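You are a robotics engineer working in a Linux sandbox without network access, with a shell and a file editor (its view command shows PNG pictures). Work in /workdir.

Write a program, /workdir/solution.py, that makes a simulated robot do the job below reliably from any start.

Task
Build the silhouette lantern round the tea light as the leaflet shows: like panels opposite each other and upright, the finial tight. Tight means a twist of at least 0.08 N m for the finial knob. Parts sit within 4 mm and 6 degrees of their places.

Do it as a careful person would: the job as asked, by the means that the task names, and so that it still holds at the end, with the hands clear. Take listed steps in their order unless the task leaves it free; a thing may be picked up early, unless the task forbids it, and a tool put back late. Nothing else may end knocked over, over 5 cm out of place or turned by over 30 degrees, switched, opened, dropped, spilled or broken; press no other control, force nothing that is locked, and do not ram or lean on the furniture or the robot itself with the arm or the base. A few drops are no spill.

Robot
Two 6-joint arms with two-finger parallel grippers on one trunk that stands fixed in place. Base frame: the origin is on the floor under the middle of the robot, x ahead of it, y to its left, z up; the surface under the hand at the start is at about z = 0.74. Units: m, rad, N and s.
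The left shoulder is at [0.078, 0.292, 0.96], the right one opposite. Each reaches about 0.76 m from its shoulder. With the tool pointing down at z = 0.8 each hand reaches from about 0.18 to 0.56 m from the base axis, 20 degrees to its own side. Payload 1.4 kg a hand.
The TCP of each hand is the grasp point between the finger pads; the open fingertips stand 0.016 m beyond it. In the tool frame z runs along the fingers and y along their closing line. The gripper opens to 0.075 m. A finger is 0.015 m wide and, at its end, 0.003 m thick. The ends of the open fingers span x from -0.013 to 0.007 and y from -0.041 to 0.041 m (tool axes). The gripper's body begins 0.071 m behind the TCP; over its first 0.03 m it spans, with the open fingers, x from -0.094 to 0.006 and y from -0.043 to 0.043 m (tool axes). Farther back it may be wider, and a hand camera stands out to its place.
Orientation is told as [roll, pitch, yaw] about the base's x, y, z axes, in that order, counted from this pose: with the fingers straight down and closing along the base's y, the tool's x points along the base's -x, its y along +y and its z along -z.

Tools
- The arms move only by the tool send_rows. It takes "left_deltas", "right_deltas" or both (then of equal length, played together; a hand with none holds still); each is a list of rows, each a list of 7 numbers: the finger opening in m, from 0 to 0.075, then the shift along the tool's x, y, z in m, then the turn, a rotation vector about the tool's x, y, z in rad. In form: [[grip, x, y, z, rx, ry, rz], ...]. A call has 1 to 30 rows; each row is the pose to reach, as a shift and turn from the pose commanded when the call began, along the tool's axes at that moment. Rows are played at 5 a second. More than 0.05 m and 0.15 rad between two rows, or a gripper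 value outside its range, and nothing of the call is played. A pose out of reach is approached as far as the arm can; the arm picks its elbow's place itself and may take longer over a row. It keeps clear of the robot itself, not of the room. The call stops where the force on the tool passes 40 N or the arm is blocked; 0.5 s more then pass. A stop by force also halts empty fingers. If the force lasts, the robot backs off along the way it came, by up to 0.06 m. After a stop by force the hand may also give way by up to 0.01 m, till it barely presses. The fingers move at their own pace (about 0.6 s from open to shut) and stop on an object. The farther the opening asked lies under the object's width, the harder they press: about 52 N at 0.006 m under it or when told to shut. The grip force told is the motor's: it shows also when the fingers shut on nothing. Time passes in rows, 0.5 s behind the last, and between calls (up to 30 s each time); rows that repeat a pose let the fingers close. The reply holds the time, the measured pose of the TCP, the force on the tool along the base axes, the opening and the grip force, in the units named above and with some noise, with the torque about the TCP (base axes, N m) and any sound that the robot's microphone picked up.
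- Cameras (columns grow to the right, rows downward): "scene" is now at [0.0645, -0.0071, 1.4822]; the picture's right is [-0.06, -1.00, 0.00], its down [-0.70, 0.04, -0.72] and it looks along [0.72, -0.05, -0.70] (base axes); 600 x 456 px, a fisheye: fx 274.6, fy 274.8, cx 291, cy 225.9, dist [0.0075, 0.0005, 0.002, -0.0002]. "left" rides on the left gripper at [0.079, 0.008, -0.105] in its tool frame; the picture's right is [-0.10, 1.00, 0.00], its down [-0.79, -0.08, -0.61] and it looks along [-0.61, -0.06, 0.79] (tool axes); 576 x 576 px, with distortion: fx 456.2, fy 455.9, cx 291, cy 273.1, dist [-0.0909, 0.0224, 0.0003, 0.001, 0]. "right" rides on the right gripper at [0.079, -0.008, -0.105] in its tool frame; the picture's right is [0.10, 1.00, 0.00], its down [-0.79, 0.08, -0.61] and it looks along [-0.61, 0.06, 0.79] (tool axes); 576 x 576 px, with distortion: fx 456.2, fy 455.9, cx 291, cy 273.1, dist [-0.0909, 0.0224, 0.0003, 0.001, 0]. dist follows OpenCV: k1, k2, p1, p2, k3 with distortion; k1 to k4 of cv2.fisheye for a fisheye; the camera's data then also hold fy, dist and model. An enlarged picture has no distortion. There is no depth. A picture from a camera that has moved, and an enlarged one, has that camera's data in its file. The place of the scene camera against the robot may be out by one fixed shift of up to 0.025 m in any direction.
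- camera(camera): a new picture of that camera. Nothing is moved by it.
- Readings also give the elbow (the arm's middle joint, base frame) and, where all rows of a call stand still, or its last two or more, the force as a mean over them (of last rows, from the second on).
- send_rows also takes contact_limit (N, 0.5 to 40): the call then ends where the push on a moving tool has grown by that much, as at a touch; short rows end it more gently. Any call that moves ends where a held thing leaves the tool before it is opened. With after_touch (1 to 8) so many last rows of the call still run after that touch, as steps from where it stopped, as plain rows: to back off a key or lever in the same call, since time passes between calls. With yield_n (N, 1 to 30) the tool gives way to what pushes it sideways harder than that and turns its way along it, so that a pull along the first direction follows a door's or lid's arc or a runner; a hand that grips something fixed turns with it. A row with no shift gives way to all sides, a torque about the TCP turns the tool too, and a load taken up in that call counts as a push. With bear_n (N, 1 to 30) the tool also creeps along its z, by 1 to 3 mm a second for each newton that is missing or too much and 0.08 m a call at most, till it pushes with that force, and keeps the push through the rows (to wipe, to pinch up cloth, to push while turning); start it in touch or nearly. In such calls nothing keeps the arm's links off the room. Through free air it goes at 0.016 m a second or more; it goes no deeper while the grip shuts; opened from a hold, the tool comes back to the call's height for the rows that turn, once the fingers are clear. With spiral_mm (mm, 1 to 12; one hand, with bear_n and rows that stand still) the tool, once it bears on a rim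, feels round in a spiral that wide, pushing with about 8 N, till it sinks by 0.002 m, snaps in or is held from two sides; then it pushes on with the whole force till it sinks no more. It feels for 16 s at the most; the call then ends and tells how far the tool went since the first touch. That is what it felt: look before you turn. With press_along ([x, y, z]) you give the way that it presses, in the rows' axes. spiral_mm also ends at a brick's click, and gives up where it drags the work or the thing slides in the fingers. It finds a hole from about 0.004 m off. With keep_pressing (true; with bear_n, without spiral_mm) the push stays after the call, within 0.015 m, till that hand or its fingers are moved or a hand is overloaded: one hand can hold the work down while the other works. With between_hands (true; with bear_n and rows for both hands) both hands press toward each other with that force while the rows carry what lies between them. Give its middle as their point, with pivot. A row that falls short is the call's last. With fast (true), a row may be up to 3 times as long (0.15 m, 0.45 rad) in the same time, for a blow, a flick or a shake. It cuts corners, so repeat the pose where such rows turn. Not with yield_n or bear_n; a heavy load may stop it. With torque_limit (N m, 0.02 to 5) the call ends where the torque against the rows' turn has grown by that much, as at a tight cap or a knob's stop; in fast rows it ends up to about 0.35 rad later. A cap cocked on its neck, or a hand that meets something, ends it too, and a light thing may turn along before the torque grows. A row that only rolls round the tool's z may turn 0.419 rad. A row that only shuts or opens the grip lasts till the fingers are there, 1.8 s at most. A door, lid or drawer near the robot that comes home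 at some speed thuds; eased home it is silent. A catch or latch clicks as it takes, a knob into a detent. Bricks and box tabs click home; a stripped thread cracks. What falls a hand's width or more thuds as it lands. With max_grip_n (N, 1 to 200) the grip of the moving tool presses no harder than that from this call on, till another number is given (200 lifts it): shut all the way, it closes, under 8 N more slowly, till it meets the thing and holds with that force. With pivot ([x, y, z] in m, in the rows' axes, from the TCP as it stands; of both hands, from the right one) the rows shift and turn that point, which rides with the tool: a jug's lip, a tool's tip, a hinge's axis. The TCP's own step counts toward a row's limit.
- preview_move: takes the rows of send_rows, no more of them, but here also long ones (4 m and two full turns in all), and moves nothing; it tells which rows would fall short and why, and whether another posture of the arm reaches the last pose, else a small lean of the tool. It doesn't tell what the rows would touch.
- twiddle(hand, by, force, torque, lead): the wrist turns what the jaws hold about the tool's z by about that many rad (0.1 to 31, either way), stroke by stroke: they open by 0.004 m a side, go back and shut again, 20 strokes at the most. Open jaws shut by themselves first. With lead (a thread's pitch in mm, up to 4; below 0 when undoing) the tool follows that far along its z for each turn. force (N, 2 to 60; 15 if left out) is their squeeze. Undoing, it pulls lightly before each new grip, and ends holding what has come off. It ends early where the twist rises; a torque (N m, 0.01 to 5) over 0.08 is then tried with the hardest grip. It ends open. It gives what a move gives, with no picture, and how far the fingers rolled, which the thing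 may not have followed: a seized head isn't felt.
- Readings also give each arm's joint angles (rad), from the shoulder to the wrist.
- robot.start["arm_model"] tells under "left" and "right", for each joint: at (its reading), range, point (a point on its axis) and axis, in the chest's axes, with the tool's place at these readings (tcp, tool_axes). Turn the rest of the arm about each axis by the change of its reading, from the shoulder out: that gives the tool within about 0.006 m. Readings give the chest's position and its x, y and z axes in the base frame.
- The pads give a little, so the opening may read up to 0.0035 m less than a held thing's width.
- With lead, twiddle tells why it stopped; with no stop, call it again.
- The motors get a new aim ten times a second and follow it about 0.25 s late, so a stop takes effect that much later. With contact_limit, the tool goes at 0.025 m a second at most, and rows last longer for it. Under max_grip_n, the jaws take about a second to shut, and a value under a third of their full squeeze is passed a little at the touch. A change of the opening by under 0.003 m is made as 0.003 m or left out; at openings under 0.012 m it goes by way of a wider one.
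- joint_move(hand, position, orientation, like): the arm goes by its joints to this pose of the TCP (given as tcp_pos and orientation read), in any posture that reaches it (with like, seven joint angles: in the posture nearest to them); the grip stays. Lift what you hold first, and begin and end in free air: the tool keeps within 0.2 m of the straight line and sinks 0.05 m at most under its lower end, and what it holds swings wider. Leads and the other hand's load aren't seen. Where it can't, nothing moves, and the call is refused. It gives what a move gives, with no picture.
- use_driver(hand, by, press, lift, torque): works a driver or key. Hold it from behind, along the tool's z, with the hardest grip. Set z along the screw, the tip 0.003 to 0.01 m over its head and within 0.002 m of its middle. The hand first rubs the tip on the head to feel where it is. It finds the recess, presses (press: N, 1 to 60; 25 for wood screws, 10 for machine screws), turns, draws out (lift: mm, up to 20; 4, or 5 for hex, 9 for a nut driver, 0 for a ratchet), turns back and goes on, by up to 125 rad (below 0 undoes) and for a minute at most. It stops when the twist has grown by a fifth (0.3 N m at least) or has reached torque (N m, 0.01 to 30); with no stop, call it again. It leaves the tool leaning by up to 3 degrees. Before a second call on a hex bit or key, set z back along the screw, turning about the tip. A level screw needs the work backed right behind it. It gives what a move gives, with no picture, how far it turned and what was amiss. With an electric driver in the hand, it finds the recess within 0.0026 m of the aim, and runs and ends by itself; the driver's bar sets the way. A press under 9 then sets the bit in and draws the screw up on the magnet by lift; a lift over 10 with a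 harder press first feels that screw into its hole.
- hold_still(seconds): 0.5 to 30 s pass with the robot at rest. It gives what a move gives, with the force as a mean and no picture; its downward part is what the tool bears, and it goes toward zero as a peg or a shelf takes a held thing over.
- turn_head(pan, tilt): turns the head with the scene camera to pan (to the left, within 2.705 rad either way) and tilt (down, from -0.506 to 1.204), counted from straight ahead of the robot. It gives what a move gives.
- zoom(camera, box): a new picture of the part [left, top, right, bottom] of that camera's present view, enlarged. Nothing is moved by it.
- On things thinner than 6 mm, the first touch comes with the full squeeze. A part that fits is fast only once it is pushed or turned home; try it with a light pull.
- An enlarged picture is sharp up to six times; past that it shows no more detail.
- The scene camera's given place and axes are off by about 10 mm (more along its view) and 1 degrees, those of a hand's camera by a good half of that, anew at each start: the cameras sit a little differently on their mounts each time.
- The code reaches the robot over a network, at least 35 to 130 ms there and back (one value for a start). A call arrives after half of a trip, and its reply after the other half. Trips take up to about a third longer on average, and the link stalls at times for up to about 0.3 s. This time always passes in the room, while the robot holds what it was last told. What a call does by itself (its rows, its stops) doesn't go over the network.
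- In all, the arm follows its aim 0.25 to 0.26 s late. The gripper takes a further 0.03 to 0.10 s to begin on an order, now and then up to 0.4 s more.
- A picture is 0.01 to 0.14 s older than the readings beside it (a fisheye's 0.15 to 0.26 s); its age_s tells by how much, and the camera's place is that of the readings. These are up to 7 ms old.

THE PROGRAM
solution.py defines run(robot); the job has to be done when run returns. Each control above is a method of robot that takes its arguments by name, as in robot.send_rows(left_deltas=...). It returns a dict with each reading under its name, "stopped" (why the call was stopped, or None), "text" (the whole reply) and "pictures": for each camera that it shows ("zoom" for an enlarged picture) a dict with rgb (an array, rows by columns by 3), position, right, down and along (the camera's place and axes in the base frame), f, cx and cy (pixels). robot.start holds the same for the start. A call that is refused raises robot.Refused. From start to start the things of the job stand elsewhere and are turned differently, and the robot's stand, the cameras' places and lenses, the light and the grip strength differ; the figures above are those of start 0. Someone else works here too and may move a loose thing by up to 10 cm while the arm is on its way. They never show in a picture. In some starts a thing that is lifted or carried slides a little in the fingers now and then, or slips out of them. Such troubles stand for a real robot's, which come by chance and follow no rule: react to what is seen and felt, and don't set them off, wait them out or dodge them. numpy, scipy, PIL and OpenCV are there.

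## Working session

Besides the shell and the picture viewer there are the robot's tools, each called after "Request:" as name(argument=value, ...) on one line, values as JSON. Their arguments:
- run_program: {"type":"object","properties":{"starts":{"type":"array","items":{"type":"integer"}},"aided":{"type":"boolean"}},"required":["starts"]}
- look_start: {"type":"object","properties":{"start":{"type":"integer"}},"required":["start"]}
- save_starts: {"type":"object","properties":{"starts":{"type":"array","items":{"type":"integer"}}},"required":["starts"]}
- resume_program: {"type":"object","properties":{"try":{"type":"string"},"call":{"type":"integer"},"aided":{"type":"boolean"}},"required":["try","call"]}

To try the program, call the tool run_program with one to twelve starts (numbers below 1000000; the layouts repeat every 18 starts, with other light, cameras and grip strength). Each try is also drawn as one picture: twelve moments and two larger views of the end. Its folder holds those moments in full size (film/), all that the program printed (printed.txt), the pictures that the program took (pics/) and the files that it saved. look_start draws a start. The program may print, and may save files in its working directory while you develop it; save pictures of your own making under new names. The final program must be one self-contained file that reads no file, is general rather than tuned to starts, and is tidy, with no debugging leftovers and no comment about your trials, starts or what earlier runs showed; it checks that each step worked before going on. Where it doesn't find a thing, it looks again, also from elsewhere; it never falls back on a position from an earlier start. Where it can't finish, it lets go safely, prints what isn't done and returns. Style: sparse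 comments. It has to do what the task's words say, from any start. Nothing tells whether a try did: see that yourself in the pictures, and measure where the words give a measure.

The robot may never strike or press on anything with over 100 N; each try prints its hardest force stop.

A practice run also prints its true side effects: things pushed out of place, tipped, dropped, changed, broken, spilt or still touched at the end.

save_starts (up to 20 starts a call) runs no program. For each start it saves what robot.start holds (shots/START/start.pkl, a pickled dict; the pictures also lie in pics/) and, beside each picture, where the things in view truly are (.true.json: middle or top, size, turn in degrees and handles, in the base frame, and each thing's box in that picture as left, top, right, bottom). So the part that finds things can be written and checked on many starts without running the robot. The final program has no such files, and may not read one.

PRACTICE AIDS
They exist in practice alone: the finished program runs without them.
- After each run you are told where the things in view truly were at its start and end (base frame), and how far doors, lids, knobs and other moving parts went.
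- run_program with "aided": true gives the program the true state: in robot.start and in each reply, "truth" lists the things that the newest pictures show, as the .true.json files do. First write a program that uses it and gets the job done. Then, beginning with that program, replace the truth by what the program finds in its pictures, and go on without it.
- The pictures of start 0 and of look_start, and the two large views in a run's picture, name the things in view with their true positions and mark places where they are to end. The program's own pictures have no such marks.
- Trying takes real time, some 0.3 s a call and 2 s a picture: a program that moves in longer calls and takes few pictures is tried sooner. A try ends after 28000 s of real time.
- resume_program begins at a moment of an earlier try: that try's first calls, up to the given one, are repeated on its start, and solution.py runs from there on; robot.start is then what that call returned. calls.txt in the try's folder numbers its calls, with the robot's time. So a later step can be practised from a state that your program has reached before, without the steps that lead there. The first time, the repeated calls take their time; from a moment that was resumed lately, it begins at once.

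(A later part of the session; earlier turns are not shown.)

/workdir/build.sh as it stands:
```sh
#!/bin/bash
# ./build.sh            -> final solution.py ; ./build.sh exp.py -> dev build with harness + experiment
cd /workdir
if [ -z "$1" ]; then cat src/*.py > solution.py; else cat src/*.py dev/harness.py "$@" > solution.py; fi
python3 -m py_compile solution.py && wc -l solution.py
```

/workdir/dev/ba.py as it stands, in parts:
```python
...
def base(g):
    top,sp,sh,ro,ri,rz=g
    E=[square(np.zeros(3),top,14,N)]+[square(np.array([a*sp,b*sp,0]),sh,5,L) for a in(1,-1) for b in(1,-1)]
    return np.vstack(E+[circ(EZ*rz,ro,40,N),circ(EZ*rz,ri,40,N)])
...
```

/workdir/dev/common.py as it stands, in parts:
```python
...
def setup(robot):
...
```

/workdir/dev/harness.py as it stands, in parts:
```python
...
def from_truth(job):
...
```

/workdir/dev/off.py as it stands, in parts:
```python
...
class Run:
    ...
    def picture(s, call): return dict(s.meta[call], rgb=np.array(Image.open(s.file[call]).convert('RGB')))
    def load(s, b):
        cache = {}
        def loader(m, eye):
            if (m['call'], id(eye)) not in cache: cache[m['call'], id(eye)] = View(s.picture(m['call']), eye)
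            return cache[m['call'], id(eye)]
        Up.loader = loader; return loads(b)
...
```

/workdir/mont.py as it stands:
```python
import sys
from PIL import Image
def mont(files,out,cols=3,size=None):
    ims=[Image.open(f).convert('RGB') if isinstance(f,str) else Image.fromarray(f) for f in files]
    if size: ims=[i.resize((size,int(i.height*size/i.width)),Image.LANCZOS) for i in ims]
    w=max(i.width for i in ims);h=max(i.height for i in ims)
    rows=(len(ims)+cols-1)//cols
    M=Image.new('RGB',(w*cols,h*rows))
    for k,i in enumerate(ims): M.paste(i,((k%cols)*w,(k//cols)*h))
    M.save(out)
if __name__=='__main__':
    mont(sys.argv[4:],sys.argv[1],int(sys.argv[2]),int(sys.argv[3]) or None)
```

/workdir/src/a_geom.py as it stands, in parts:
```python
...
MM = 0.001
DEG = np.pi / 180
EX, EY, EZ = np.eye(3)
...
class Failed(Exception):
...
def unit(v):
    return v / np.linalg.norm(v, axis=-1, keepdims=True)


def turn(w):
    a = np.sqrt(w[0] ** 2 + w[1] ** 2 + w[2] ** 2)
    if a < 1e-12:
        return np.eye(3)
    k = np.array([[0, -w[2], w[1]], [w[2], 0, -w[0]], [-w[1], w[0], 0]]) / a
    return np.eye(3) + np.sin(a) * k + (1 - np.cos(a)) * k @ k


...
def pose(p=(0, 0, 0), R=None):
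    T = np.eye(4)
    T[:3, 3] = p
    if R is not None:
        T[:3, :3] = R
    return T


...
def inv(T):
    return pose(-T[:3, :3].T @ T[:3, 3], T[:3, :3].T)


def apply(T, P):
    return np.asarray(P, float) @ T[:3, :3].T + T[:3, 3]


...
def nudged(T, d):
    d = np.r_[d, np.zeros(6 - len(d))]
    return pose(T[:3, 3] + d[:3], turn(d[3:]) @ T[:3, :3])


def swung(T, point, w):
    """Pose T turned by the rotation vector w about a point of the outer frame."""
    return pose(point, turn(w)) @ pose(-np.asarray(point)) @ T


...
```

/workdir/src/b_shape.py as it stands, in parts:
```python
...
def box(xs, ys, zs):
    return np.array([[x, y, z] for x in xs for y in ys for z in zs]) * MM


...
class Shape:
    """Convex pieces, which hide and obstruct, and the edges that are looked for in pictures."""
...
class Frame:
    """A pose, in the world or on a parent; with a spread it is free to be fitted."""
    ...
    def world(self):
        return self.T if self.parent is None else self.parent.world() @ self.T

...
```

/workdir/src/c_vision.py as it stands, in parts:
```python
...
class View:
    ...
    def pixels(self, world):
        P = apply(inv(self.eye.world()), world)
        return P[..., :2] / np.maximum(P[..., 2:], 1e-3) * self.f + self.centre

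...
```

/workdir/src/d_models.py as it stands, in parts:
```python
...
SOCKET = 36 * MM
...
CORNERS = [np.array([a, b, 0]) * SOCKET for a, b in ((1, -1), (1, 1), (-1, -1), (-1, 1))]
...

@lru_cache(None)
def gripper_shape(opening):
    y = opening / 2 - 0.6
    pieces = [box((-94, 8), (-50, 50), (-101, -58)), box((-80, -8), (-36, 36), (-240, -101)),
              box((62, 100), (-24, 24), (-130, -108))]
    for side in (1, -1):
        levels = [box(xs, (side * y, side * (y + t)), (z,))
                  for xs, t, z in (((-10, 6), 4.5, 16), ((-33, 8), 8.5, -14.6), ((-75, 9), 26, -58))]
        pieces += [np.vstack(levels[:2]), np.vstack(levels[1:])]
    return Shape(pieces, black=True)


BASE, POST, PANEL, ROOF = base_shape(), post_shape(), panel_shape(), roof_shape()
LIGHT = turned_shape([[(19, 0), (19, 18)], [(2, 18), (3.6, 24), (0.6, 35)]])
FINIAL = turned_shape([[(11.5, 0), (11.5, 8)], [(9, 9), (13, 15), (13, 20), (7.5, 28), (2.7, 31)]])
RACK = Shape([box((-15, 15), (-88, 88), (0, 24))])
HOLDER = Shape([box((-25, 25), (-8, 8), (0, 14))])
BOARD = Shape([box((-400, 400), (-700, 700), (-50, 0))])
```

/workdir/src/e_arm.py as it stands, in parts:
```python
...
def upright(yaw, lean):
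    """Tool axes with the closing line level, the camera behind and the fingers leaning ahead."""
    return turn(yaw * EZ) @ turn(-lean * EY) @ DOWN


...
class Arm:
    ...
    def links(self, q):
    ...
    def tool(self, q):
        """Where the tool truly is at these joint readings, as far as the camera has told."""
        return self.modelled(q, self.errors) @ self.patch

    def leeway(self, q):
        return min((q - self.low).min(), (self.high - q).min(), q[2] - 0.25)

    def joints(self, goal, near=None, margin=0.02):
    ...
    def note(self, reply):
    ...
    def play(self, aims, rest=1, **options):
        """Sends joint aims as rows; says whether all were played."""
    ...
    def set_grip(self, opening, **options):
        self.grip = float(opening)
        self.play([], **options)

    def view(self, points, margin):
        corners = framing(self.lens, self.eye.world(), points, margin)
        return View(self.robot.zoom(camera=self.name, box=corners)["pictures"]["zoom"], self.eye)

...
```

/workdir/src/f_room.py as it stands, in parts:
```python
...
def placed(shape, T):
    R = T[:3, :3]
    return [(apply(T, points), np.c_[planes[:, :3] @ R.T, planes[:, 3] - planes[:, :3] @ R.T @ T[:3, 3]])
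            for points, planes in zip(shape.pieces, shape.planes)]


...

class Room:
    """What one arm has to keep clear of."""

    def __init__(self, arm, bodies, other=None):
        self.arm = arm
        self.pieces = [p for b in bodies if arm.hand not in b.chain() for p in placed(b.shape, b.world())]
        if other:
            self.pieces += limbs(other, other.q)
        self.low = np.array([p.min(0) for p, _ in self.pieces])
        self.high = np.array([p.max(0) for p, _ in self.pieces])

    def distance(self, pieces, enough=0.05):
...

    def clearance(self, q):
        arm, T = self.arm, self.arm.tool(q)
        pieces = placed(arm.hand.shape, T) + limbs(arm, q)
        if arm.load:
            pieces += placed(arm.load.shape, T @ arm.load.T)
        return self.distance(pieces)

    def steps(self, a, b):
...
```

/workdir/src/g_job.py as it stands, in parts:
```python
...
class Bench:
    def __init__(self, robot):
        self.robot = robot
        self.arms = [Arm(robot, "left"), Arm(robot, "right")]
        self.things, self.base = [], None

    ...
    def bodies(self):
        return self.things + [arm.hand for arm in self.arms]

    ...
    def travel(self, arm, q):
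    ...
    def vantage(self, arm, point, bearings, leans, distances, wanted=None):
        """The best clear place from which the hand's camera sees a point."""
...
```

Request:
run_program(starts=[0], aided=true)

```text
start 0: the program ran to its end; ended at 106 s after 64 calls; force stops 0; side effects: none; picture: runs/008_start0/film.png
truly, at the start (base frame, m): battery tea light middle [0.37, 0.319, 0.766], turned 70.0 degrees; corner post middle [0.427, 0.297, 0.803], turned -90.0 degrees; corner post middle [0.427, 0.252, 0.803], turned -90.0 degrees; corner post middle [0.427, 0.207, 0.803], turned -90.0 degrees; corner post middle [0.427, 0.162, 0.803], turned -90.0 degrees; fir tree panel middle [0.455, -0.12, 0.792], turned -90.0 degrees; butterfly panel middle [0.455, -0.22, 0.792], turned -90.0 degrees; fir tree panel middle [0.365, -0.22, 0.792], turned -90.0 degrees; butterfly panel middle [0.365, -0.12, 0.792], turned -90.0 degrees; lantern roof middle [0.279, -0.175, 0.776], turned 60.0 degrees; finial knob middle [0.251, 0.195, 0.764], turned 125.0 degrees; lantern base middle [0.372, 0.03, 0.765], turned -90.0 degrees; green job board middle [0.342, 0.03, 0.756], turned -90.0 degrees; pendant box middle [0.372, -0.66, 0.749], turned -86.0 degrees; wax tin middle [0.462, -0.66, 0.748], turned -90.0 degrees; lantern leaflet middle [0.639, 0.001, 0.873], turned -82.0 degrees
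truly, at the end (base frame, m): battery tea light middle [0.37, 0.319, 0.766], turned 69.0 degrees; corner post middle [0.421, 0.008, 0.829], turned -90.0 degrees; corner post middle [0.426, 0.252, 0.803], turned -90.0 degrees; corner post middle [0.427, 0.207, 0.803], turned -90.0 degrees; corner post middle [0.427, 0.162, 0.803], turned -90.0 degrees; fir tree panel middle [0.455, -0.12, 0.792], turned -90.0 degrees; butterfly panel middle [0.455, -0.22, 0.792], turned -90.0 degrees; fir tree panel middle [0.364, -0.22, 0.792], turned -90.0 degrees; butterfly panel middle [0.364, -0.12, 0.792], turned -90.0 degrees; lantern roof middle [0.279, -0.175, 0.776], turned 60.0 degrees; finial knob middle [0.251, 0.195, 0.764], turned 125.0 degrees; lantern base middle [0.372, 0.03, 0.765], turned -90.0 degrees; green job board middle [0.342, 0.03, 0.756], turned -90.0 degrees; lantern leaflet middle [0.639, 0.001, 0.873], turned -82.0 degrees
  seen 0.60 [ 0.83  1.94 -0.9   9.06  2.43 -0.  ]
  miss [-11.17   1.04 -17.75  13.85  47.52  -4.51] width 0.0478 51.5
   [call 47 send_rows] None | right hand out of reach, approached as far as the arm can: row 27 (row 27: the arm would meet the robot's body; short by 0.008 m and 0.0 rad)
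light 0.29918032786885246 [-13.65   1.08 -17.96  57.97 111.03   8.93]
light [-3.39  4.52 -1.34 35.28 31.9   4.15]
light [-3.68  6.68 -0.19  5.8  34.27  2.1 ]
([0.37, 0.319, 0.766], 69.0, 0)
Traceback (most recent call last):
  File "solution.py", line 917, in run
    dev_main(rec)
    ~~~~~~~~^^^^^
  File "solution.py", line 991, in dev_main
    pick(job, L, post, G, .035, .03, .04, [10, 10, .7, 5, 5, 10])
    ~~~~^^^^^^^^^^^^^^^^^^^^^^^^^^^^^^^^^^^^^^^^^^^^^^^^^^^^^^^^^
  File "solution.py", line 959, in pick
    job.travel(a, a.joints(nudged(part.T @ G, rise * EZ)))
    ~~~~~~~~~~^^^^^^^^^^^^^^^^^^^^^^^^^^^^^^^^^^^^^^^^^^^^
  File "solution.py", line 790, in travel
    raise Failed("no clear way for the %s arm" % arm.name)
<run_path>.Failed: no clear way for the left arm

calls 64 cpu 7 fits 24
```

View /workdir/runs/008_start0/film.png

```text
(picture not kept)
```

```bash
cd /workdir && cat > dev/exp5.py <<'EOF'
def dev_main(robot):
    job = setup(robot); L, R = job.arms; D = []
    for yaw, ops in ((0, (.075,)), (-88, (.075, .04, .0)), (60, (.0,)), (-45, (.075,))):
        q = L.joints(pose([.33, .13, .96], upright(yaw * DEG, 0)))
        if q is None: q = L.joints(pose([.33, .3, .96], upright(yaw * DEG, 0)))
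        job.travel(L, q)
        p = apply(L.hand.T, [-.01, 0, -.09])
        job.travel(R, job.vantage(R, p, [90, 80, 70], [64, 55], [.42, .36]))
        for o in ops:
            L.set_grip(o); L.play([], rest=4)
            v = R.view(np.array([p]), .15); D.append((v.meta['call'], inv(L.hand.T) @ R.eye.world(), L.width, L.eye.T))
    pickle.dump(D, open('d.pkl', 'wb'))
EOF
./build.sh dev/common.py dev/exp5.py
cat > /tmp/k.py <<'EOF'
exec(open('/workdir/dev/off.py').read())
class FR: pass
fr=FR(); fr.start=pickle.load(open('shots/0/start.pkl','rb'))
R=Run('008_start0'); a=Arm(fr,'right'); a.note(R.log[47][2]); np.set_printoptions(precision=3)
print(a.q,a.told,a.links(a.q)[2],a.eye.world()[:3,3])
EOF
python3 /tmp/k.py
```

```text
989 solution.py
[ 0.895 -0.163  2.852 -0.667  1.674  0.045] [[-0.305 -0.705  0.641  0.281]
 [-0.309  0.71   0.634 -0.048]
 [-0.901 -0.004 -0.434  0.882]
 [ 0.     0.     0.     1.   ]] [[ 0.06  -0.3    0.919]
 [ 0.072 -0.284  0.96 ]
 [ 0.045 -0.318  1.221]
 [ 0.146 -0.192  1.026]
 [ 0.199 -0.127  1.03 ]
 [ 0.211 -0.118  0.979]] [ 0.196 -0.145  0.856]
```

Request:
run_program(starts=[0], aided=true)

```text
start 0: the program ran to its end; ended at 110 s after 62 calls; force stops 0; side effects: none; picture: runs/009_start0/film.png
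truly, at the start (base frame, m): battery tea light middle [0.37, 0.319, 0.766], turned 70.0 degrees; corner post middle [0.427, 0.297, 0.803], turned -90.0 degrees; corner post middle [0.427, 0.252, 0.803], turned -90.0 degrees; corner post middle [0.427, 0.207, 0.803], turned -90.0 degrees; corner post middle [0.427, 0.162, 0.803], turned -90.0 degrees; fir tree panel middle [0.455, -0.12, 0.792], turned -90.0 degrees; butterfly panel middle [0.455, -0.22, 0.792], turned -90.0 degrees; fir tree panel middle [0.365, -0.22, 0.792], turned -90.0 degrees; butterfly panel middle [0.365, -0.12, 0.792], turned -90.0 degrees; lantern roof middle [0.279, -0.175, 0.776], turned 60.0 degrees; finial knob middle [0.251, 0.195, 0.764], turned 125.0 degrees; lantern base middle [0.372, 0.03, 0.765], turned -90.0 degrees; green job board middle [0.342, 0.03, 0.756], turned -90.0 degrees; pendant box middle [0.372, -0.66, 0.749], turned -86.0 degrees; wax tin middle [0.462, -0.66, 0.748], turned -90.0 degrees; lantern leaflet middle [0.639, 0.001, 0.873], turned -82.0 degrees
truly, at the end (base frame, m): battery tea light middle [0.37, 0.319, 0.766], turned 70.0 degrees; corner post middle [0.427, 0.297, 0.803], turned -90.0 degrees; corner post middle [0.427, 0.252, 0.803], turned -90.0 degrees; corner post middle [0.427, 0.207, 0.803], turned -90.0 degrees; corner post middle [0.427, 0.162, 0.803], turned -90.0 degrees; fir tree panel middle [0.455, -0.12, 0.792], turned -90.0 degrees; butterfly panel middle [0.455, -0.22, 0.792], turned -90.0 degrees; fir tree panel middle [0.365, -0.22, 0.792], turned -90.0 degrees; butterfly panel middle [0.365, -0.12, 0.792], turned -90.0 degrees; lantern roof middle [0.279, -0.175, 0.776], turned 60.0 degrees; finial knob middle [0.251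, 0.195, 0.764], turned 125.0 degrees; lantern base middle [0.372, 0.03, 0.765], turned -90.0 degrees; green job board middle [0.342, 0.03, 0.756], turned -90.0 degrees; lantern leaflet middle [0.639, 0.001, 0.873], turned -82.0 degrees
calls 62 cpu 4 fits 16
```

```bash
cd /workdir && cat > dev/grip.py <<'EOF'
exec(open('/workdir/dev/off.py').read())
R=Run('009_start0'); D=pickle.load(open(R.dir+'/d.pkl','rb')); ims=[]
for call,E,w,mount in D:
    v=View(R.picture(call),Frame(E)); im=Image.fromarray((255*(v.rgb/255)**.42).astype(np.uint8)).resize((900,900),Image.BICUBIC); d=ImageDraw.Draw(im)
    for p in gripper_shape(round(w/MM)).pieces:
        uv=v.pixels(p)*1.5; h=ConvexHull(uv); d.line([tuple(uv[k]) for k in [*h.vertices,h.vertices[0]]],fill=(255,0,0))
    c=v.pixels(mount[:3,3])*1.5; d.ellipse([*(c-4),*(c+4)],outline=(0,255,0))
    ax=0 if abs(E[1,3])>abs(E[0,3]) else 1
    for a in range(-100,121,20):
        for z in range(-240,21,20):
            P=np.zeros(3);P[ax]=a*MM;P[2]=z*MM; c=v.pixels(P)*1.5; d.ellipse([*(c-1),*(c+1)],fill=(255,255,0) if a%100 and z%100 else (0,255,255))
    ims.append(np.array(im)); print(E[:3,3],w)
mont([ims[k] for k in (0,1,3,4)],'/tmp/a.png',2)
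EOF
python3 dev/grip.py
```

```text
[-0.01 -0.42 -0.09] 0.075
[-0.43 -0.01 -0.1 ] 0.075
[-0.43 -0.01 -0.1 ] 0.04
[-0.43 -0.01 -0.1 ] 0.0
[ 0.35 -0.21 -0.1 ] 0.0
[-0.31 -0.3  -0.09] 0.075
```

View /tmp/a.png

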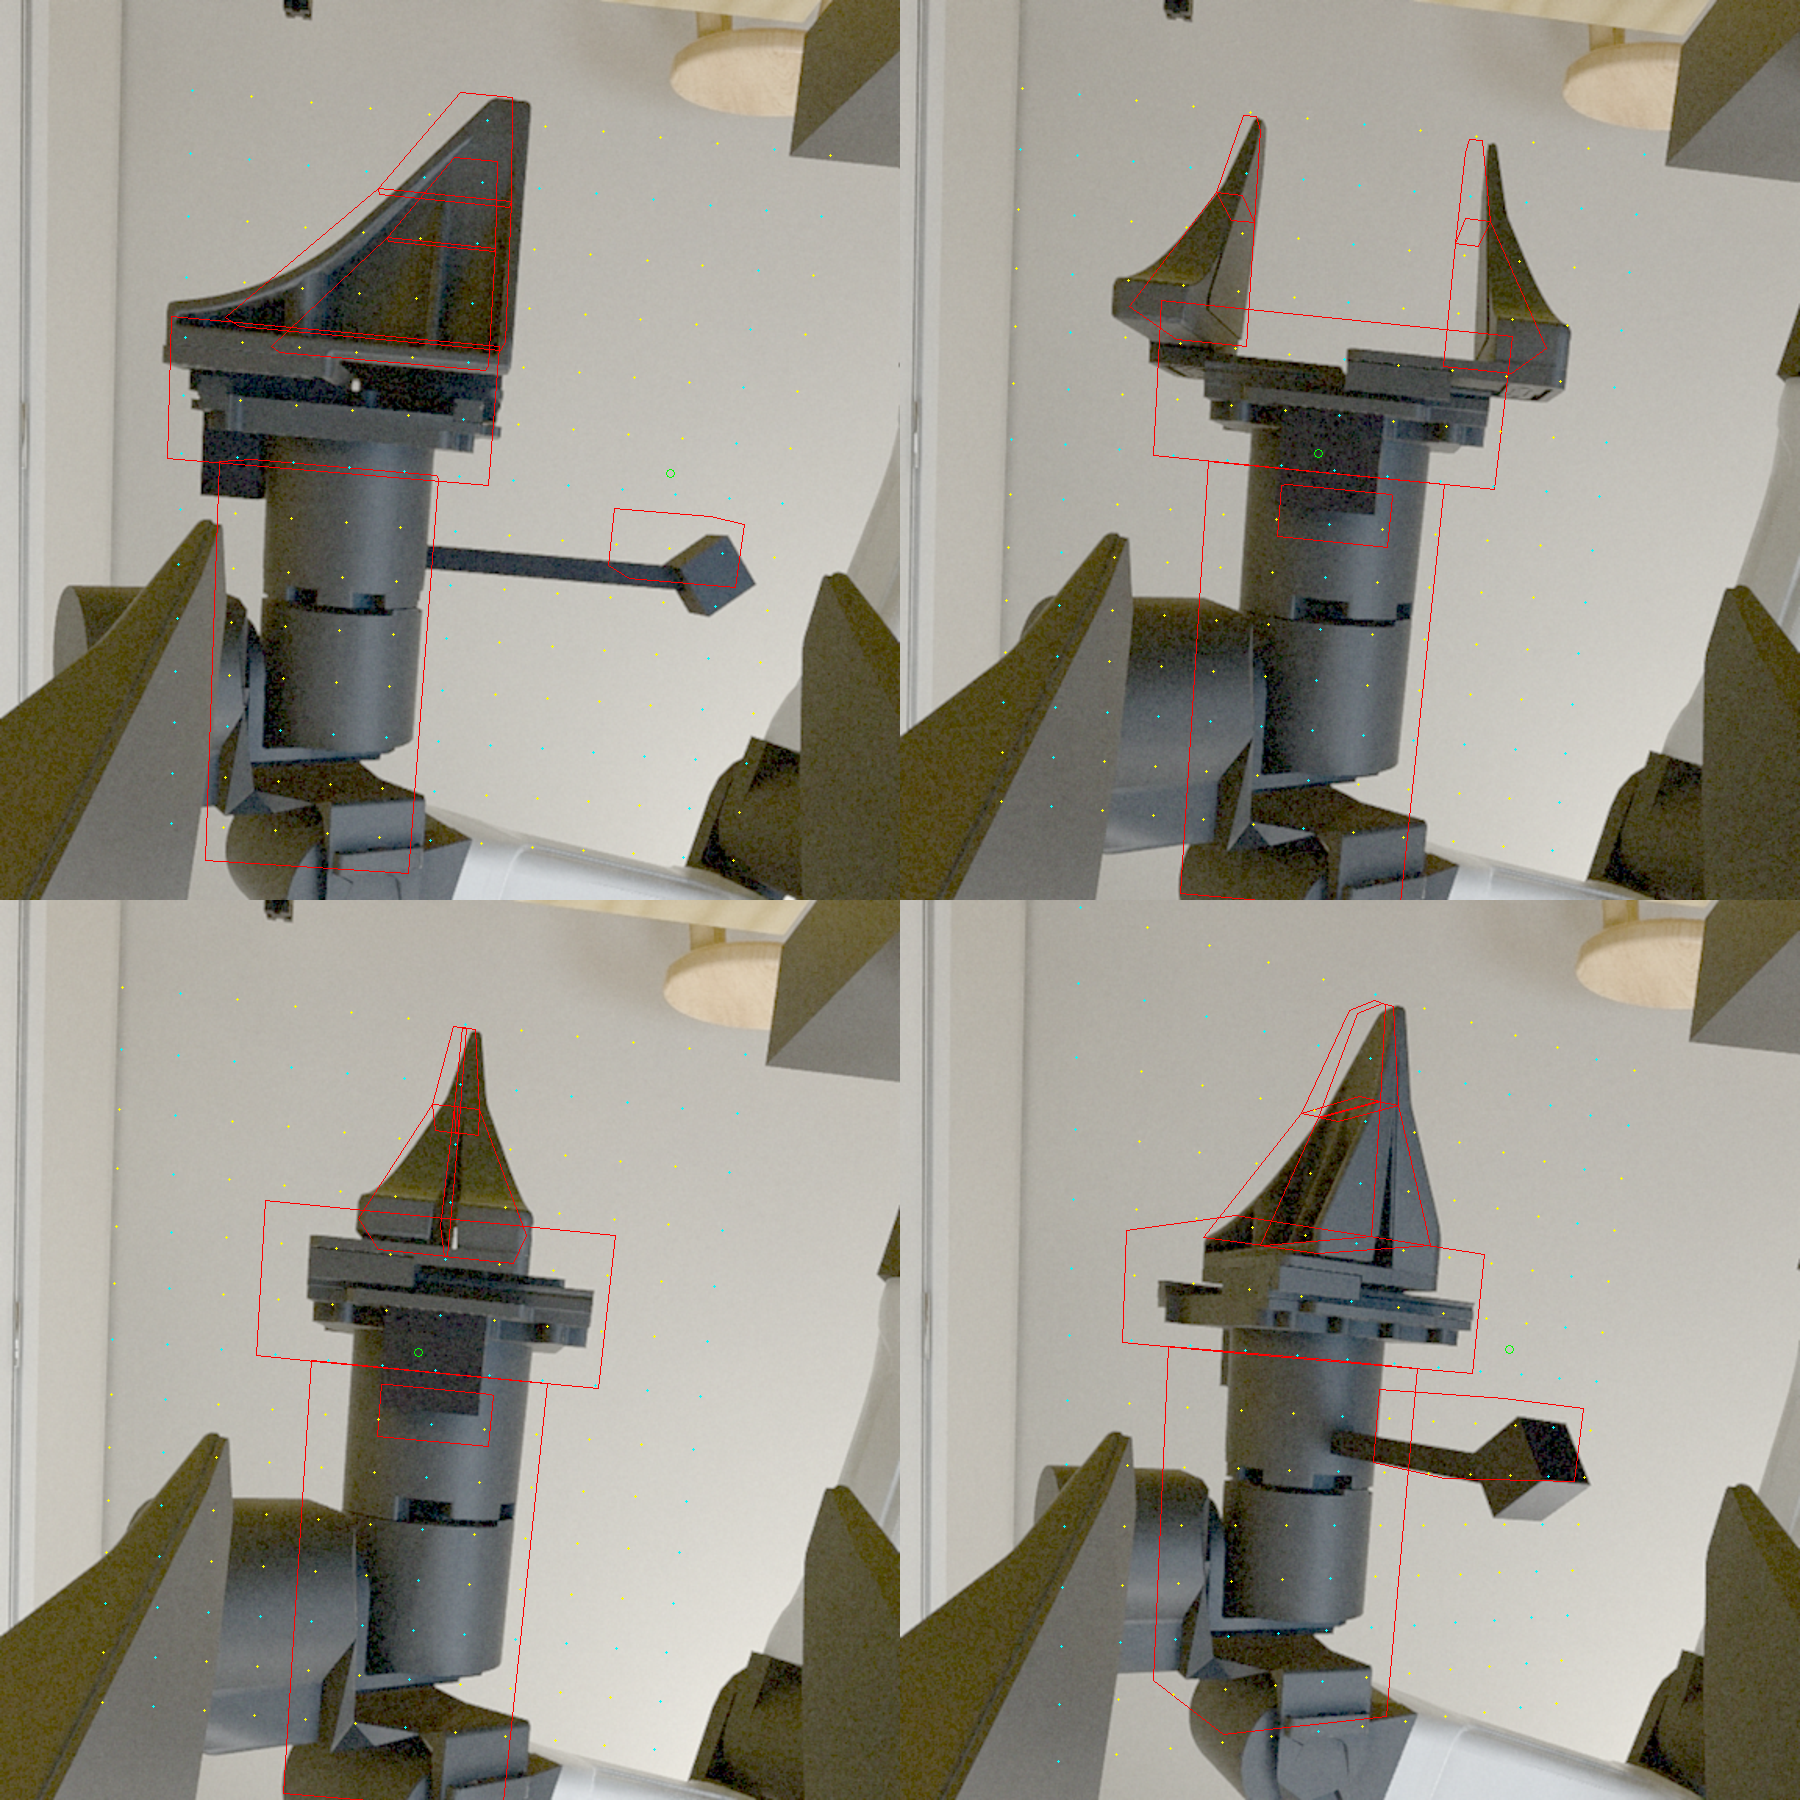

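```bash
cd /workdir && python3 - <<'EOF'
p='/workdir/src/d_models.py'; s=open(p).read()
a=s.index("    pieces = [box((-94, 8)"); b=s.index("    return Shape(pieces, black=True)")
s=s[:a]+'''    pieces = [box((-94, 7), (-47, 47), (-101, -71)), box((-84, -14), (-30, 30), (-205, -101)),
              box((-14, 80), (-12, 12), (-135, -123)), box((79, 111), (-22, 22), (-145, -112))]
    for side in (1, -1):
        levels = [box(xs, (side * y, side * (y + t)), zs) for xs, t, zs in (
            ((-10, 6), 4, (16,)), ((-34, 7), 8, (-14.6,)), ((-62, 8), 20, (-42,)), ((-94, 8), 28, (-54, -72)))]
        pieces += [np.vstack(pair) for pair in zip(levels, levels[1:])]
'''+s[b:]
open(p,'w').write(s)

p='/workdir/src/f_room.py'; s=open(p).read()
a=s.index("@lru_cache(None)\ndef beam"); b=s.index("class Room")
s=s[:a]+'''@lru_cache(None)
def beam(length):
    return Shape([box((-34, length + 34), (-36, 36), (-34, 34))])


def limbs(arm, q):
    """Upper arm, forearm and the two parts of the wrist."""
    _, axes, points = arm.links(q + arm.errors[:6])
    points, pieces = points + arm.errors[6:9], []
    wrist = points[4] + axes[4] * ((points[5] - points[4]) @ axes[4])
    for a, b in ((points[1], points[2]), (points[2], points[3]), (points[3], wrist), (wrist, points[4])):
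        x = unit(b - a)
        pieces += placed(beam(round(np.linalg.norm(b - a) / MM)), pose(a, np.c_[x, axes[1], np.cross(x, axes[1])]))
    return pieces


'''+s[b:]
s=s.replace('''    def clearance(self, q):
        arm, T = self.arm, self.arm.tool(q)
        pieces = placed(arm.hand.shape, T) + limbs(arm, q)
        if arm.load:
            pieces += placed(arm.load.shape, T @ arm.load.T)
        return self.distance(pieces)
''','''    def clearance(self, q, opening=None):
        """The least distance of the arm from the rest: as it is, or without a load at this opening."""
        arm, T = self.arm, self.arm.tool(q)
        pieces = placed(arm.hand.shape if opening is None else gripper_shape(round(opening / MM)), T)
        if arm.load and opening is None:
            pieces += placed(arm.load.shape, T @ arm.load.T)
        folded = min(np.hypot(*(points[:, :2] - arm.points[0, :2]).T).min() for points, _ in pieces[:4]) - 0.09
        return min(self.distance(pieces + limbs(arm, q)), folded)

    def trouble(self, T, opening):
        """How awkward a pose of the hand is; inf where it can't be taken."""
        key = (T.round(4) + 0.0).tobytes(), opening
        if key not in self.known:
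            q = self.arm.joints(T, margin=0.04)
            clearance = -1 if q is None else self.clearance(q, opening)
            self.known[key] = np.inf if clearance < 1.5 * MM else (
                3 * max(0, 1 - clearance / 0.012) ** 2 + 3 * max(0, 1 - self.arm.leeway(q) / 0.25) ** 2)
        return self.known[key]
''')
s=s.replace("        self.arm = arm\n","        self.arm, self.known = arm, {}\n")
open(p,'w').write(s)

p='/workdir/src/d_models.py'; s=open(p).read()
s+='''TRUNK = Shape([box((-200, 110), (-170, 170), (0, 1600))])
'''
open(p,'w').write(s)
p='/workdir/src/g_job.py'; s=open(p).read()
s=s.replace("self.things, self.base = [], None","self.things, self.base, self.trunk = [], None, Frame(np.eye(4), shape=TRUNK)")
s=s.replace("return self.things + [arm.hand for arm in self.arms]","return self.things + [arm.hand for arm in self.arms] + [self.trunk]")
s+='''
    def plan(self, part, grips, uses, opening, rise):
        """The least awkward arm, grip (the hand's pose on the part) and use (poses that the part is to take)."""
        best = np.inf, None
        for arm in self.arms:
            room = Room(arm, [b for b in self.things if b is not part] + [self.trunk])
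            for cost, grip in sorted(grips, key=lambda g: g[0]):
                T = part.world() @ grip
                if cost >= best[0] or np.linalg.norm(T[:3, 3] - arm.points[1]) > 0.62:
                    continue
                cost += 3 * np.linalg.norm(T[:3, 3] - arm.points[1])
                for height in (0, rise / 2, rise):
                    cost += room.trouble(nudged(T, height * EZ), opening[0]) if cost < best[0] else 0
                for extra, poses, use in uses:
                    total = cost + extra
                    for P in poses:
                        total += room.trouble(P @ grip, opening[1]) if total < best[0] else 0
                    if total < best[0]:
                        best = total, (arm, grip, use)
        if best[1] is None:
            raise Failed("no way to take and place a part")
        self.cost = best[0]
        return best[1]
'''
open(p,'w').write(s)
EOF
cat > src/h_uses.py <<'EOF'


# ---------------------------------------------------------------- grips and the poses of each fitting

LEANS = (0, 10, 20, 30, 40, 50, -10, -20)
QUARTERS = [turn(k * 90 * DEG * EZ) for k in range(4)]


def grips_round(height, yaws):
    """Grips across an upright axis, with the middle of the pads at this height."""
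    return [((lean / 35) ** 2, pose(height * EZ, upright(yaw * DEG, lean * DEG)) @ pose([0.002, 0, -0.006]))
            for lean in LEANS for yaw in yaws]


def grips_flat():
    return [((lean / 35) ** 2 + abs(x) * 20, pose(R=R) @ pose([x, 0, 0.074], upright(0, lean * DEG)) @ pose([0.002, 0, -0.006]))
            for lean in LEANS[:6] for R in QUARTERS[::2] for x in (0, -0.007, -0.014)]


def post_pose(socket, way, slack, height, tilt):
    """A post leaning towards a corner of its socket, with its low corner slack short of it at a height."""
    corner = 5.7 * MM * way
    return socket @ pose(corner - slack * way + height * EZ, turn(np.cross(EZ, unit(way)) * tilt * DEG)) @ pose(-corner)


def panel_pose(slot, x, y, z, roll):
    """A panel with its first corner at x, y, z (mm) of the slot and the other corner raised."""
    return slot @ pose(np.array([x, y, z]) * MM, turn(-roll * DEG * EY)) @ pose(32.5 * MM * EX)


def light_uses(base):
    poses = [base @ pose(R=turn(yaw * DEG * EZ)) for yaw in range(0, 360, 15)]
    return [(0, [T, nudged(T, 0.03 * EZ)], T) for T in poses]


def post_uses(base, corner):
    uses = []
    for R in QUARTERS:
        socket = base @ pose(corner, R)
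        for way in np.sign(CORNERS):
            poses = [post_pose(socket, way, 2.5 * MM, 0.018, 10), socket, nudged(socket, -0.02 * EZ)]
            uses.append((0, poses, (socket, way)))
    return uses


def panel_uses(base, side):
    slots = [base @ pose(side * SOCKET, R) for R in QUARTERS if abs(R[:, 0] @ side) < 0.5]
    return [(0, [slot, panel_pose(slot, -26.5, 0, 100, 12), panel_pose(slot, -32.5, 0, 80, 0)], slot) for slot in slots]


def roof_uses(base):
    poses = [base @ pose(0.084 * EZ, R) for R in QUARTERS]
    return [(0, [T, nudged(T, 0.02 * EZ)], T) for T in poses]


def finial_uses(top):
    poses = [top @ pose(R=turn(yaw * DEG * EZ)) for yaw in range(0, 360, 15)]
    return [(0, [nudged(T, 0.02 * EZ), swung(T, T[:3, 3], -0.6 * EZ), swung(T, T[:3, 3], 0.6 * EZ)], T) for T in poses]
EOF
cat > dev/plans.py <<'EOF'
exec(open('/workdir/dev/off.py').read())
class FR: pass
BASES={0:(.372,.03),9:(.372,.03),17:(.372,.03),1:(.422,.03),2:(.472,.03),6:(.472,.03),3:(.372,.08),5:(.372,.08),4:(.372,-.07),15:(.372,-.07),7:(.422,-.12),8:(.372,-.02),14:(.372,-.02),10:(.472,-.07),12:(.472,-.07),11:(.422,-.07),13:(.422,-.02),16:(.472,-.02)}
def fake(n):
    fr=FR(); fr.start=pickle.load(open('/workdir/shots/%d/start.pkl'%n,'rb')); tr={}
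    for c in ('left','right','scene'):
        for t in json.load(open('/workdir/shots/%d/pics/000_%s.true.json'%(n,c)))['things']: tr[t['name']]=t
    tr['lantern base']=dict(name='lantern base',centre=[*BASES[n],.765]); fr.truth=list(tr.values()); return fr
def desc(job,a,part,G,P):
    f=lambda T:'%4d'%np.round(np.degrees(np.arctan2(-T[0,1],T[1,1])))
    return '%s%s>%s l%d c%.1f'%(a.name[0].upper(),f(part.world()@G),f(P@G),round(np.degrees(np.arcsin(np.clip(-G[2,0],-1,1)))),job.cost)
if __name__=='__main__':
  for n in map(int,sys.argv[1:]):
    fr=fake(n); job=Bench(fr); out=[]; t=time.time()
    try: from_truth(job)
    except KeyError as e: print(n,'missing',e); continue
    job.things.remove(job.leaflet)
    B=job.base.T; job.light.T=pose(job.light.T[:3,3]); job.finial.T=pose(job.finial.T[:3,3])
    def go(part,grips,uses,op,rise,final):
        try: a,G,use=job.plan(part,grips,uses,op,rise); P=final(use); out.append(desc(job,a,part,G,P)); part.T=P
        except Failed: out.append('FAIL'); part.T=final(uses[0][2])
    go(job.light,grips_round(.014,range(0,360,15)),light_uses(B),(.05,.048),.04,lambda u:u)
    for p,c in zip(job.posts[::-1],CORNERS): go(p,grips_round(.088,range(0,360,90)),post_uses(B,c),(.028,.024),.035,lambda u:nudged(u[0],-.02*EZ))
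    for p,s in zip([job.panels[k] for k in (1,0,3,2)],(EX,-EX,EY,-EY)): go(p,grips_flat(),panel_uses(B,s),(.022,.014),.03,lambda u:u)
    go(job.roof,grips_round(.04,range(0,360,15)),roof_uses(B),(.042,.04),.04,lambda u:u)
    go(job.finial,grips_round(.018,range(0,360,15)),finial_uses(nudged(B,.131*EZ)),(.042,.036),.04,lambda u:u)
    print(n,BASES[n],'%.0fs'%(time.time()-t),' | '.join(out),flush=True)
EOF
(python3 dev/plans.py 0 1 2 3 4 5 6 7 8 > /tmp/p1.txt &  python3 dev/plans.py 9 10 11 12 13 14 15 16 17 > /tmp/p2.txt; wait); cat /tmp/p1.txt /tmp/p2.txt
```

```text
0 (0.372, 0.03) 4s L 105>-150 l0 c4.0 | L   0>   0 l10 c1.2 | L   0>   0 l0 c1.1 | L   0>   0 l0 c1.1 | L   0>   0 l0 c1.2 | R  90>  90 l20 c1.3 | R  90>  90 l20 c1.6 | L -90>   0 l30 c3.4 | R  90>   0 l10 c1.4 | R  30>  60 l10 c0.9 | L -60>   0 l10 c2.6
1 (0.422, 0.03) 6s L -30>-135 l0 c3.8 | L   0>   0 l10 c1.3 | L   0> -90 l0 c1.3 | L   0>   0 l0 c1.3 | L -90> -90 l0 c1.3 | R  90>  90 l30 c1.9 | R  90>  90 l20 c1.8 | R  90>   0 l20 c2.6 | R  90>   0 l20 c1.7 | R  36>  30 l20 c1.3 | L-120> -30 l20 c4.0
2 (0.472, 0.03) 6s L -45>-120 l0 c4.0 | L   0>   0 l20 c1.7 | L   0>   0 l10 c1.5 | L   0>   0 l10 c1.5 | L  90> -90 l0 c1.5 | R  90>  90 l40 c3.7 | R  90>  90 l20 c2.3 | R  90>   0 l30 c2.2 | R  90>   0 l20 c1.8 | R  21>  45 l20 c1.4 | L   0> -30 l20 c4.0
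3 (0.372, 0.08) 5s L  15>-105 l0 c3.7 | L   0>   0 l0 c1.1 | L   0>   0 l0 c1.1 | L   0>   0 l0 c1.1 | L   0>   0 l0 c1.2 | R  90>  90 l20 c1.6 | L -90> -90 l20 c2.0 | L -90>   0 l20 c1.8 | R  90>   0 l10 c2.7 | R 106> 105 l20 c1.4 | L -90>  15 l20 c3.8
4 (0.372, -0.07) 6s L -75>  15 l0 c3.7 | L   0> -90 l20 c1.5 | L   0>   0 l10 c1.3 | R  90>  90 l30 c2.4 | L   0>   0 l0 c1.3 | R  90>  90 l10 c1.2 | R  90>  90 l10 c1.4 | R  90>   0 l10 c1.2 | R  90>   0 l10 c1.4 | R -15>  75 l0 c0.8 | L   0> -75 l20 c3.6
5 (0.372, 0.08) 5s L 105>-105 l0 c5.6 | L   0>   0 l0 c1.1 | L   0>   0 l0 c1.1 | L   0>   0 l0 c1.1 | L   0>   0 l0 c1.1 | R  90>  90 l20 c1.6 | L -90> -90 l20 c1.9 | L -90>   0 l20 c1.8 | R  90>   0 l10 c2.8 | R -43> -60 l-20 c1.2 | L  15>-105 l0 c1.9
6 (0.472, 0.03) 7s L -45>-120 l0 c3.9 | L   0>   0 l20 c1.7 | L   0>   0 l10 c1.5 | L   0>   0 l10 c1.5 | L  90> -90 l0 c1.5 | R  90>  90 l40 c3.7 | R  90>  90 l20 c2.3 | R  90>   0 l30 c2.2 | R  90>   0 l20 c1.8 | R  53>  15 l20 c1.5 | L   0> -30 l20 c3.8
7 (0.422, -0.12) 6s FAIL | L   0> -90 l40 c4.0 | L   0>   0 l30 c2.1 | R   0>   0 l30 c2.4 | L   0> -90 l20 c1.9 | R  90>  90 l10 c1.4 | R  90>  90 l10 c1.6 | R  90>   0 l10 c1.3 | R  90>   0 l10 c1.6 | R  10> 105 l0 c0.9 | L   0> -45 l30 c5.8
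8 (0.372, -0.02) 4s L  60>  45 l0 c3.7 | L   0>   0 l10 c1.2 | L   0> -90 l0 c1.2 | L   0>   0 l0 c1.2 | L   0>   0 l0 c1.3 | R  90>  90 l10 c1.2 | R  90>  90 l10 c1.5 | R  90>   0 l10 c1.3 | R  90>   0 l10 c1.4 | R  30> -60 l0 c0.8 | R 120>   0 l30 c4.6
9 (0.372, 0.03) 6s L -30>-150 l0 c3.5 | L   0>   0 l10 c1.2 | L   0>   0 l0 c1.1 | L   0>   0 l0 c1.1 | L   0>   0 l0 c1.2 | R  90>  90 l20 c1.3 | R  90>  90 l20 c1.6 | L -90>   0 l30 c3.4 | R  90>   0 l10 c1.4 | R  30>  45 l10 c0.9 | L  60>-120 l0 c3.1
10 (0.472, -0.07) 8s R -45> 135 l0 c5.2 | L   0>   0 l40 c2.7 | L   0>   0 l30 c2.2 | L   0> -90 l30 c2.2 | L   0>   0 l20 c1.9 | R  90>  90 l30 c2.1 | R  90>  90 l20 c1.8 | R  90>   0 l20 c1.6 | R  90>   0 l10 c1.9 | R  35>  30 l10 c1.2 | L -15> -45 l30 c5.1
11 missing 'finial knob'
12 (0.472, -0.07) 8s R  75> 135 l0 c4.0 | L   0>   0 l40 c2.7 | L   0>   0 l30 c2.2 | L   0> -90 l30 c2.2 | L   0>   0 l20 c1.9 | R  90>  90 l30 c2.1 | R  90>  90 l20 c1.8 | R  90>   0 l20 c1.6 | R  90>   0 l10 c1.9 | R  14>  30 l10 c1.2 | R  15>  30 l20 c4.3
13 (0.422, -0.02) 6s L -15>  30 l0 c3.9 | L   0>   0 l20 c1.6 | L   0>   0 l10 c1.4 | L   0>   0 l10 c1.4 | L -90> -90 l0 c1.4 | R  90>  90 l20 c1.4 | R  90>  90 l10 c1.6 | R  90>   0 l20 c1.5 | R  90>   0 l10 c1.6 | R  30>  30 l10 c1.0 | L   0> -45 l20 c3.9
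14 (0.372, -0.02) 5s L -30>  45 l0 c3.5 | L   0>   0 l10 c1.2 | L   0> -90 l0 c1.2 | L   0>   0 l0 c1.2 | L   0>   0 l0 c1.3 | R  90>  90 l10 c1.2 | R  90>  90 l10 c1.5 | R  90>   0 l10 c1.3 | R  90>   0 l10 c1.4 | R  30> -60 l0 c0.8 | L   0> -45 l10 c3.0
15 (0.372, -0.07) 6s L-105>  15 l0 c3.8 | L   0> -90 l20 c1.5 | L   0>   0 l10 c1.3 | R  90>  90 l30 c2.4 | L   0>   0 l0 c1.3 | R  90>  90 l10 c1.2 | R  90>  90 l10 c1.4 | R  90>   0 l10 c1.2 | R  90>   0 l10 c1.4 | R  18> -60 l0 c0.8 | R   0> 105 l0 c2.7
16 (0.472, -0.02) 8s L -30>  60 l0 c4.1 | L   0>   0 l30 c2.1 | L   0>   0 l20 c1.8 | L   0>   0 l20 c1.8 | L   0>   0 l10 c1.6 | R  90>  90 l30 c2.2 | R  90>  90 l20 c1.9 | R  90>   0 l20 c1.9 | R  90>   0 l20 c1.9 | R  24>  30 l20 c1.4 | L -15> -45 l20 c4.5
17 (0.372, 0.03) 5s L  15>-150 l0 c3.5 | L   0>   0 l10 c1.2 | L   0>   0 l0 c1.1 | L   0>   0 l0 c1.1 | L   0>   0 l0 c1.2 | R  90>  90 l20 c1.3 | R  90>  90 l20 c1.6 | L -90>   0 l30 c3.4 | R  90>   0 l10 c1.4 | R  27>  30 l10 c1.0 | L-135> -45 l30 c4.7
```

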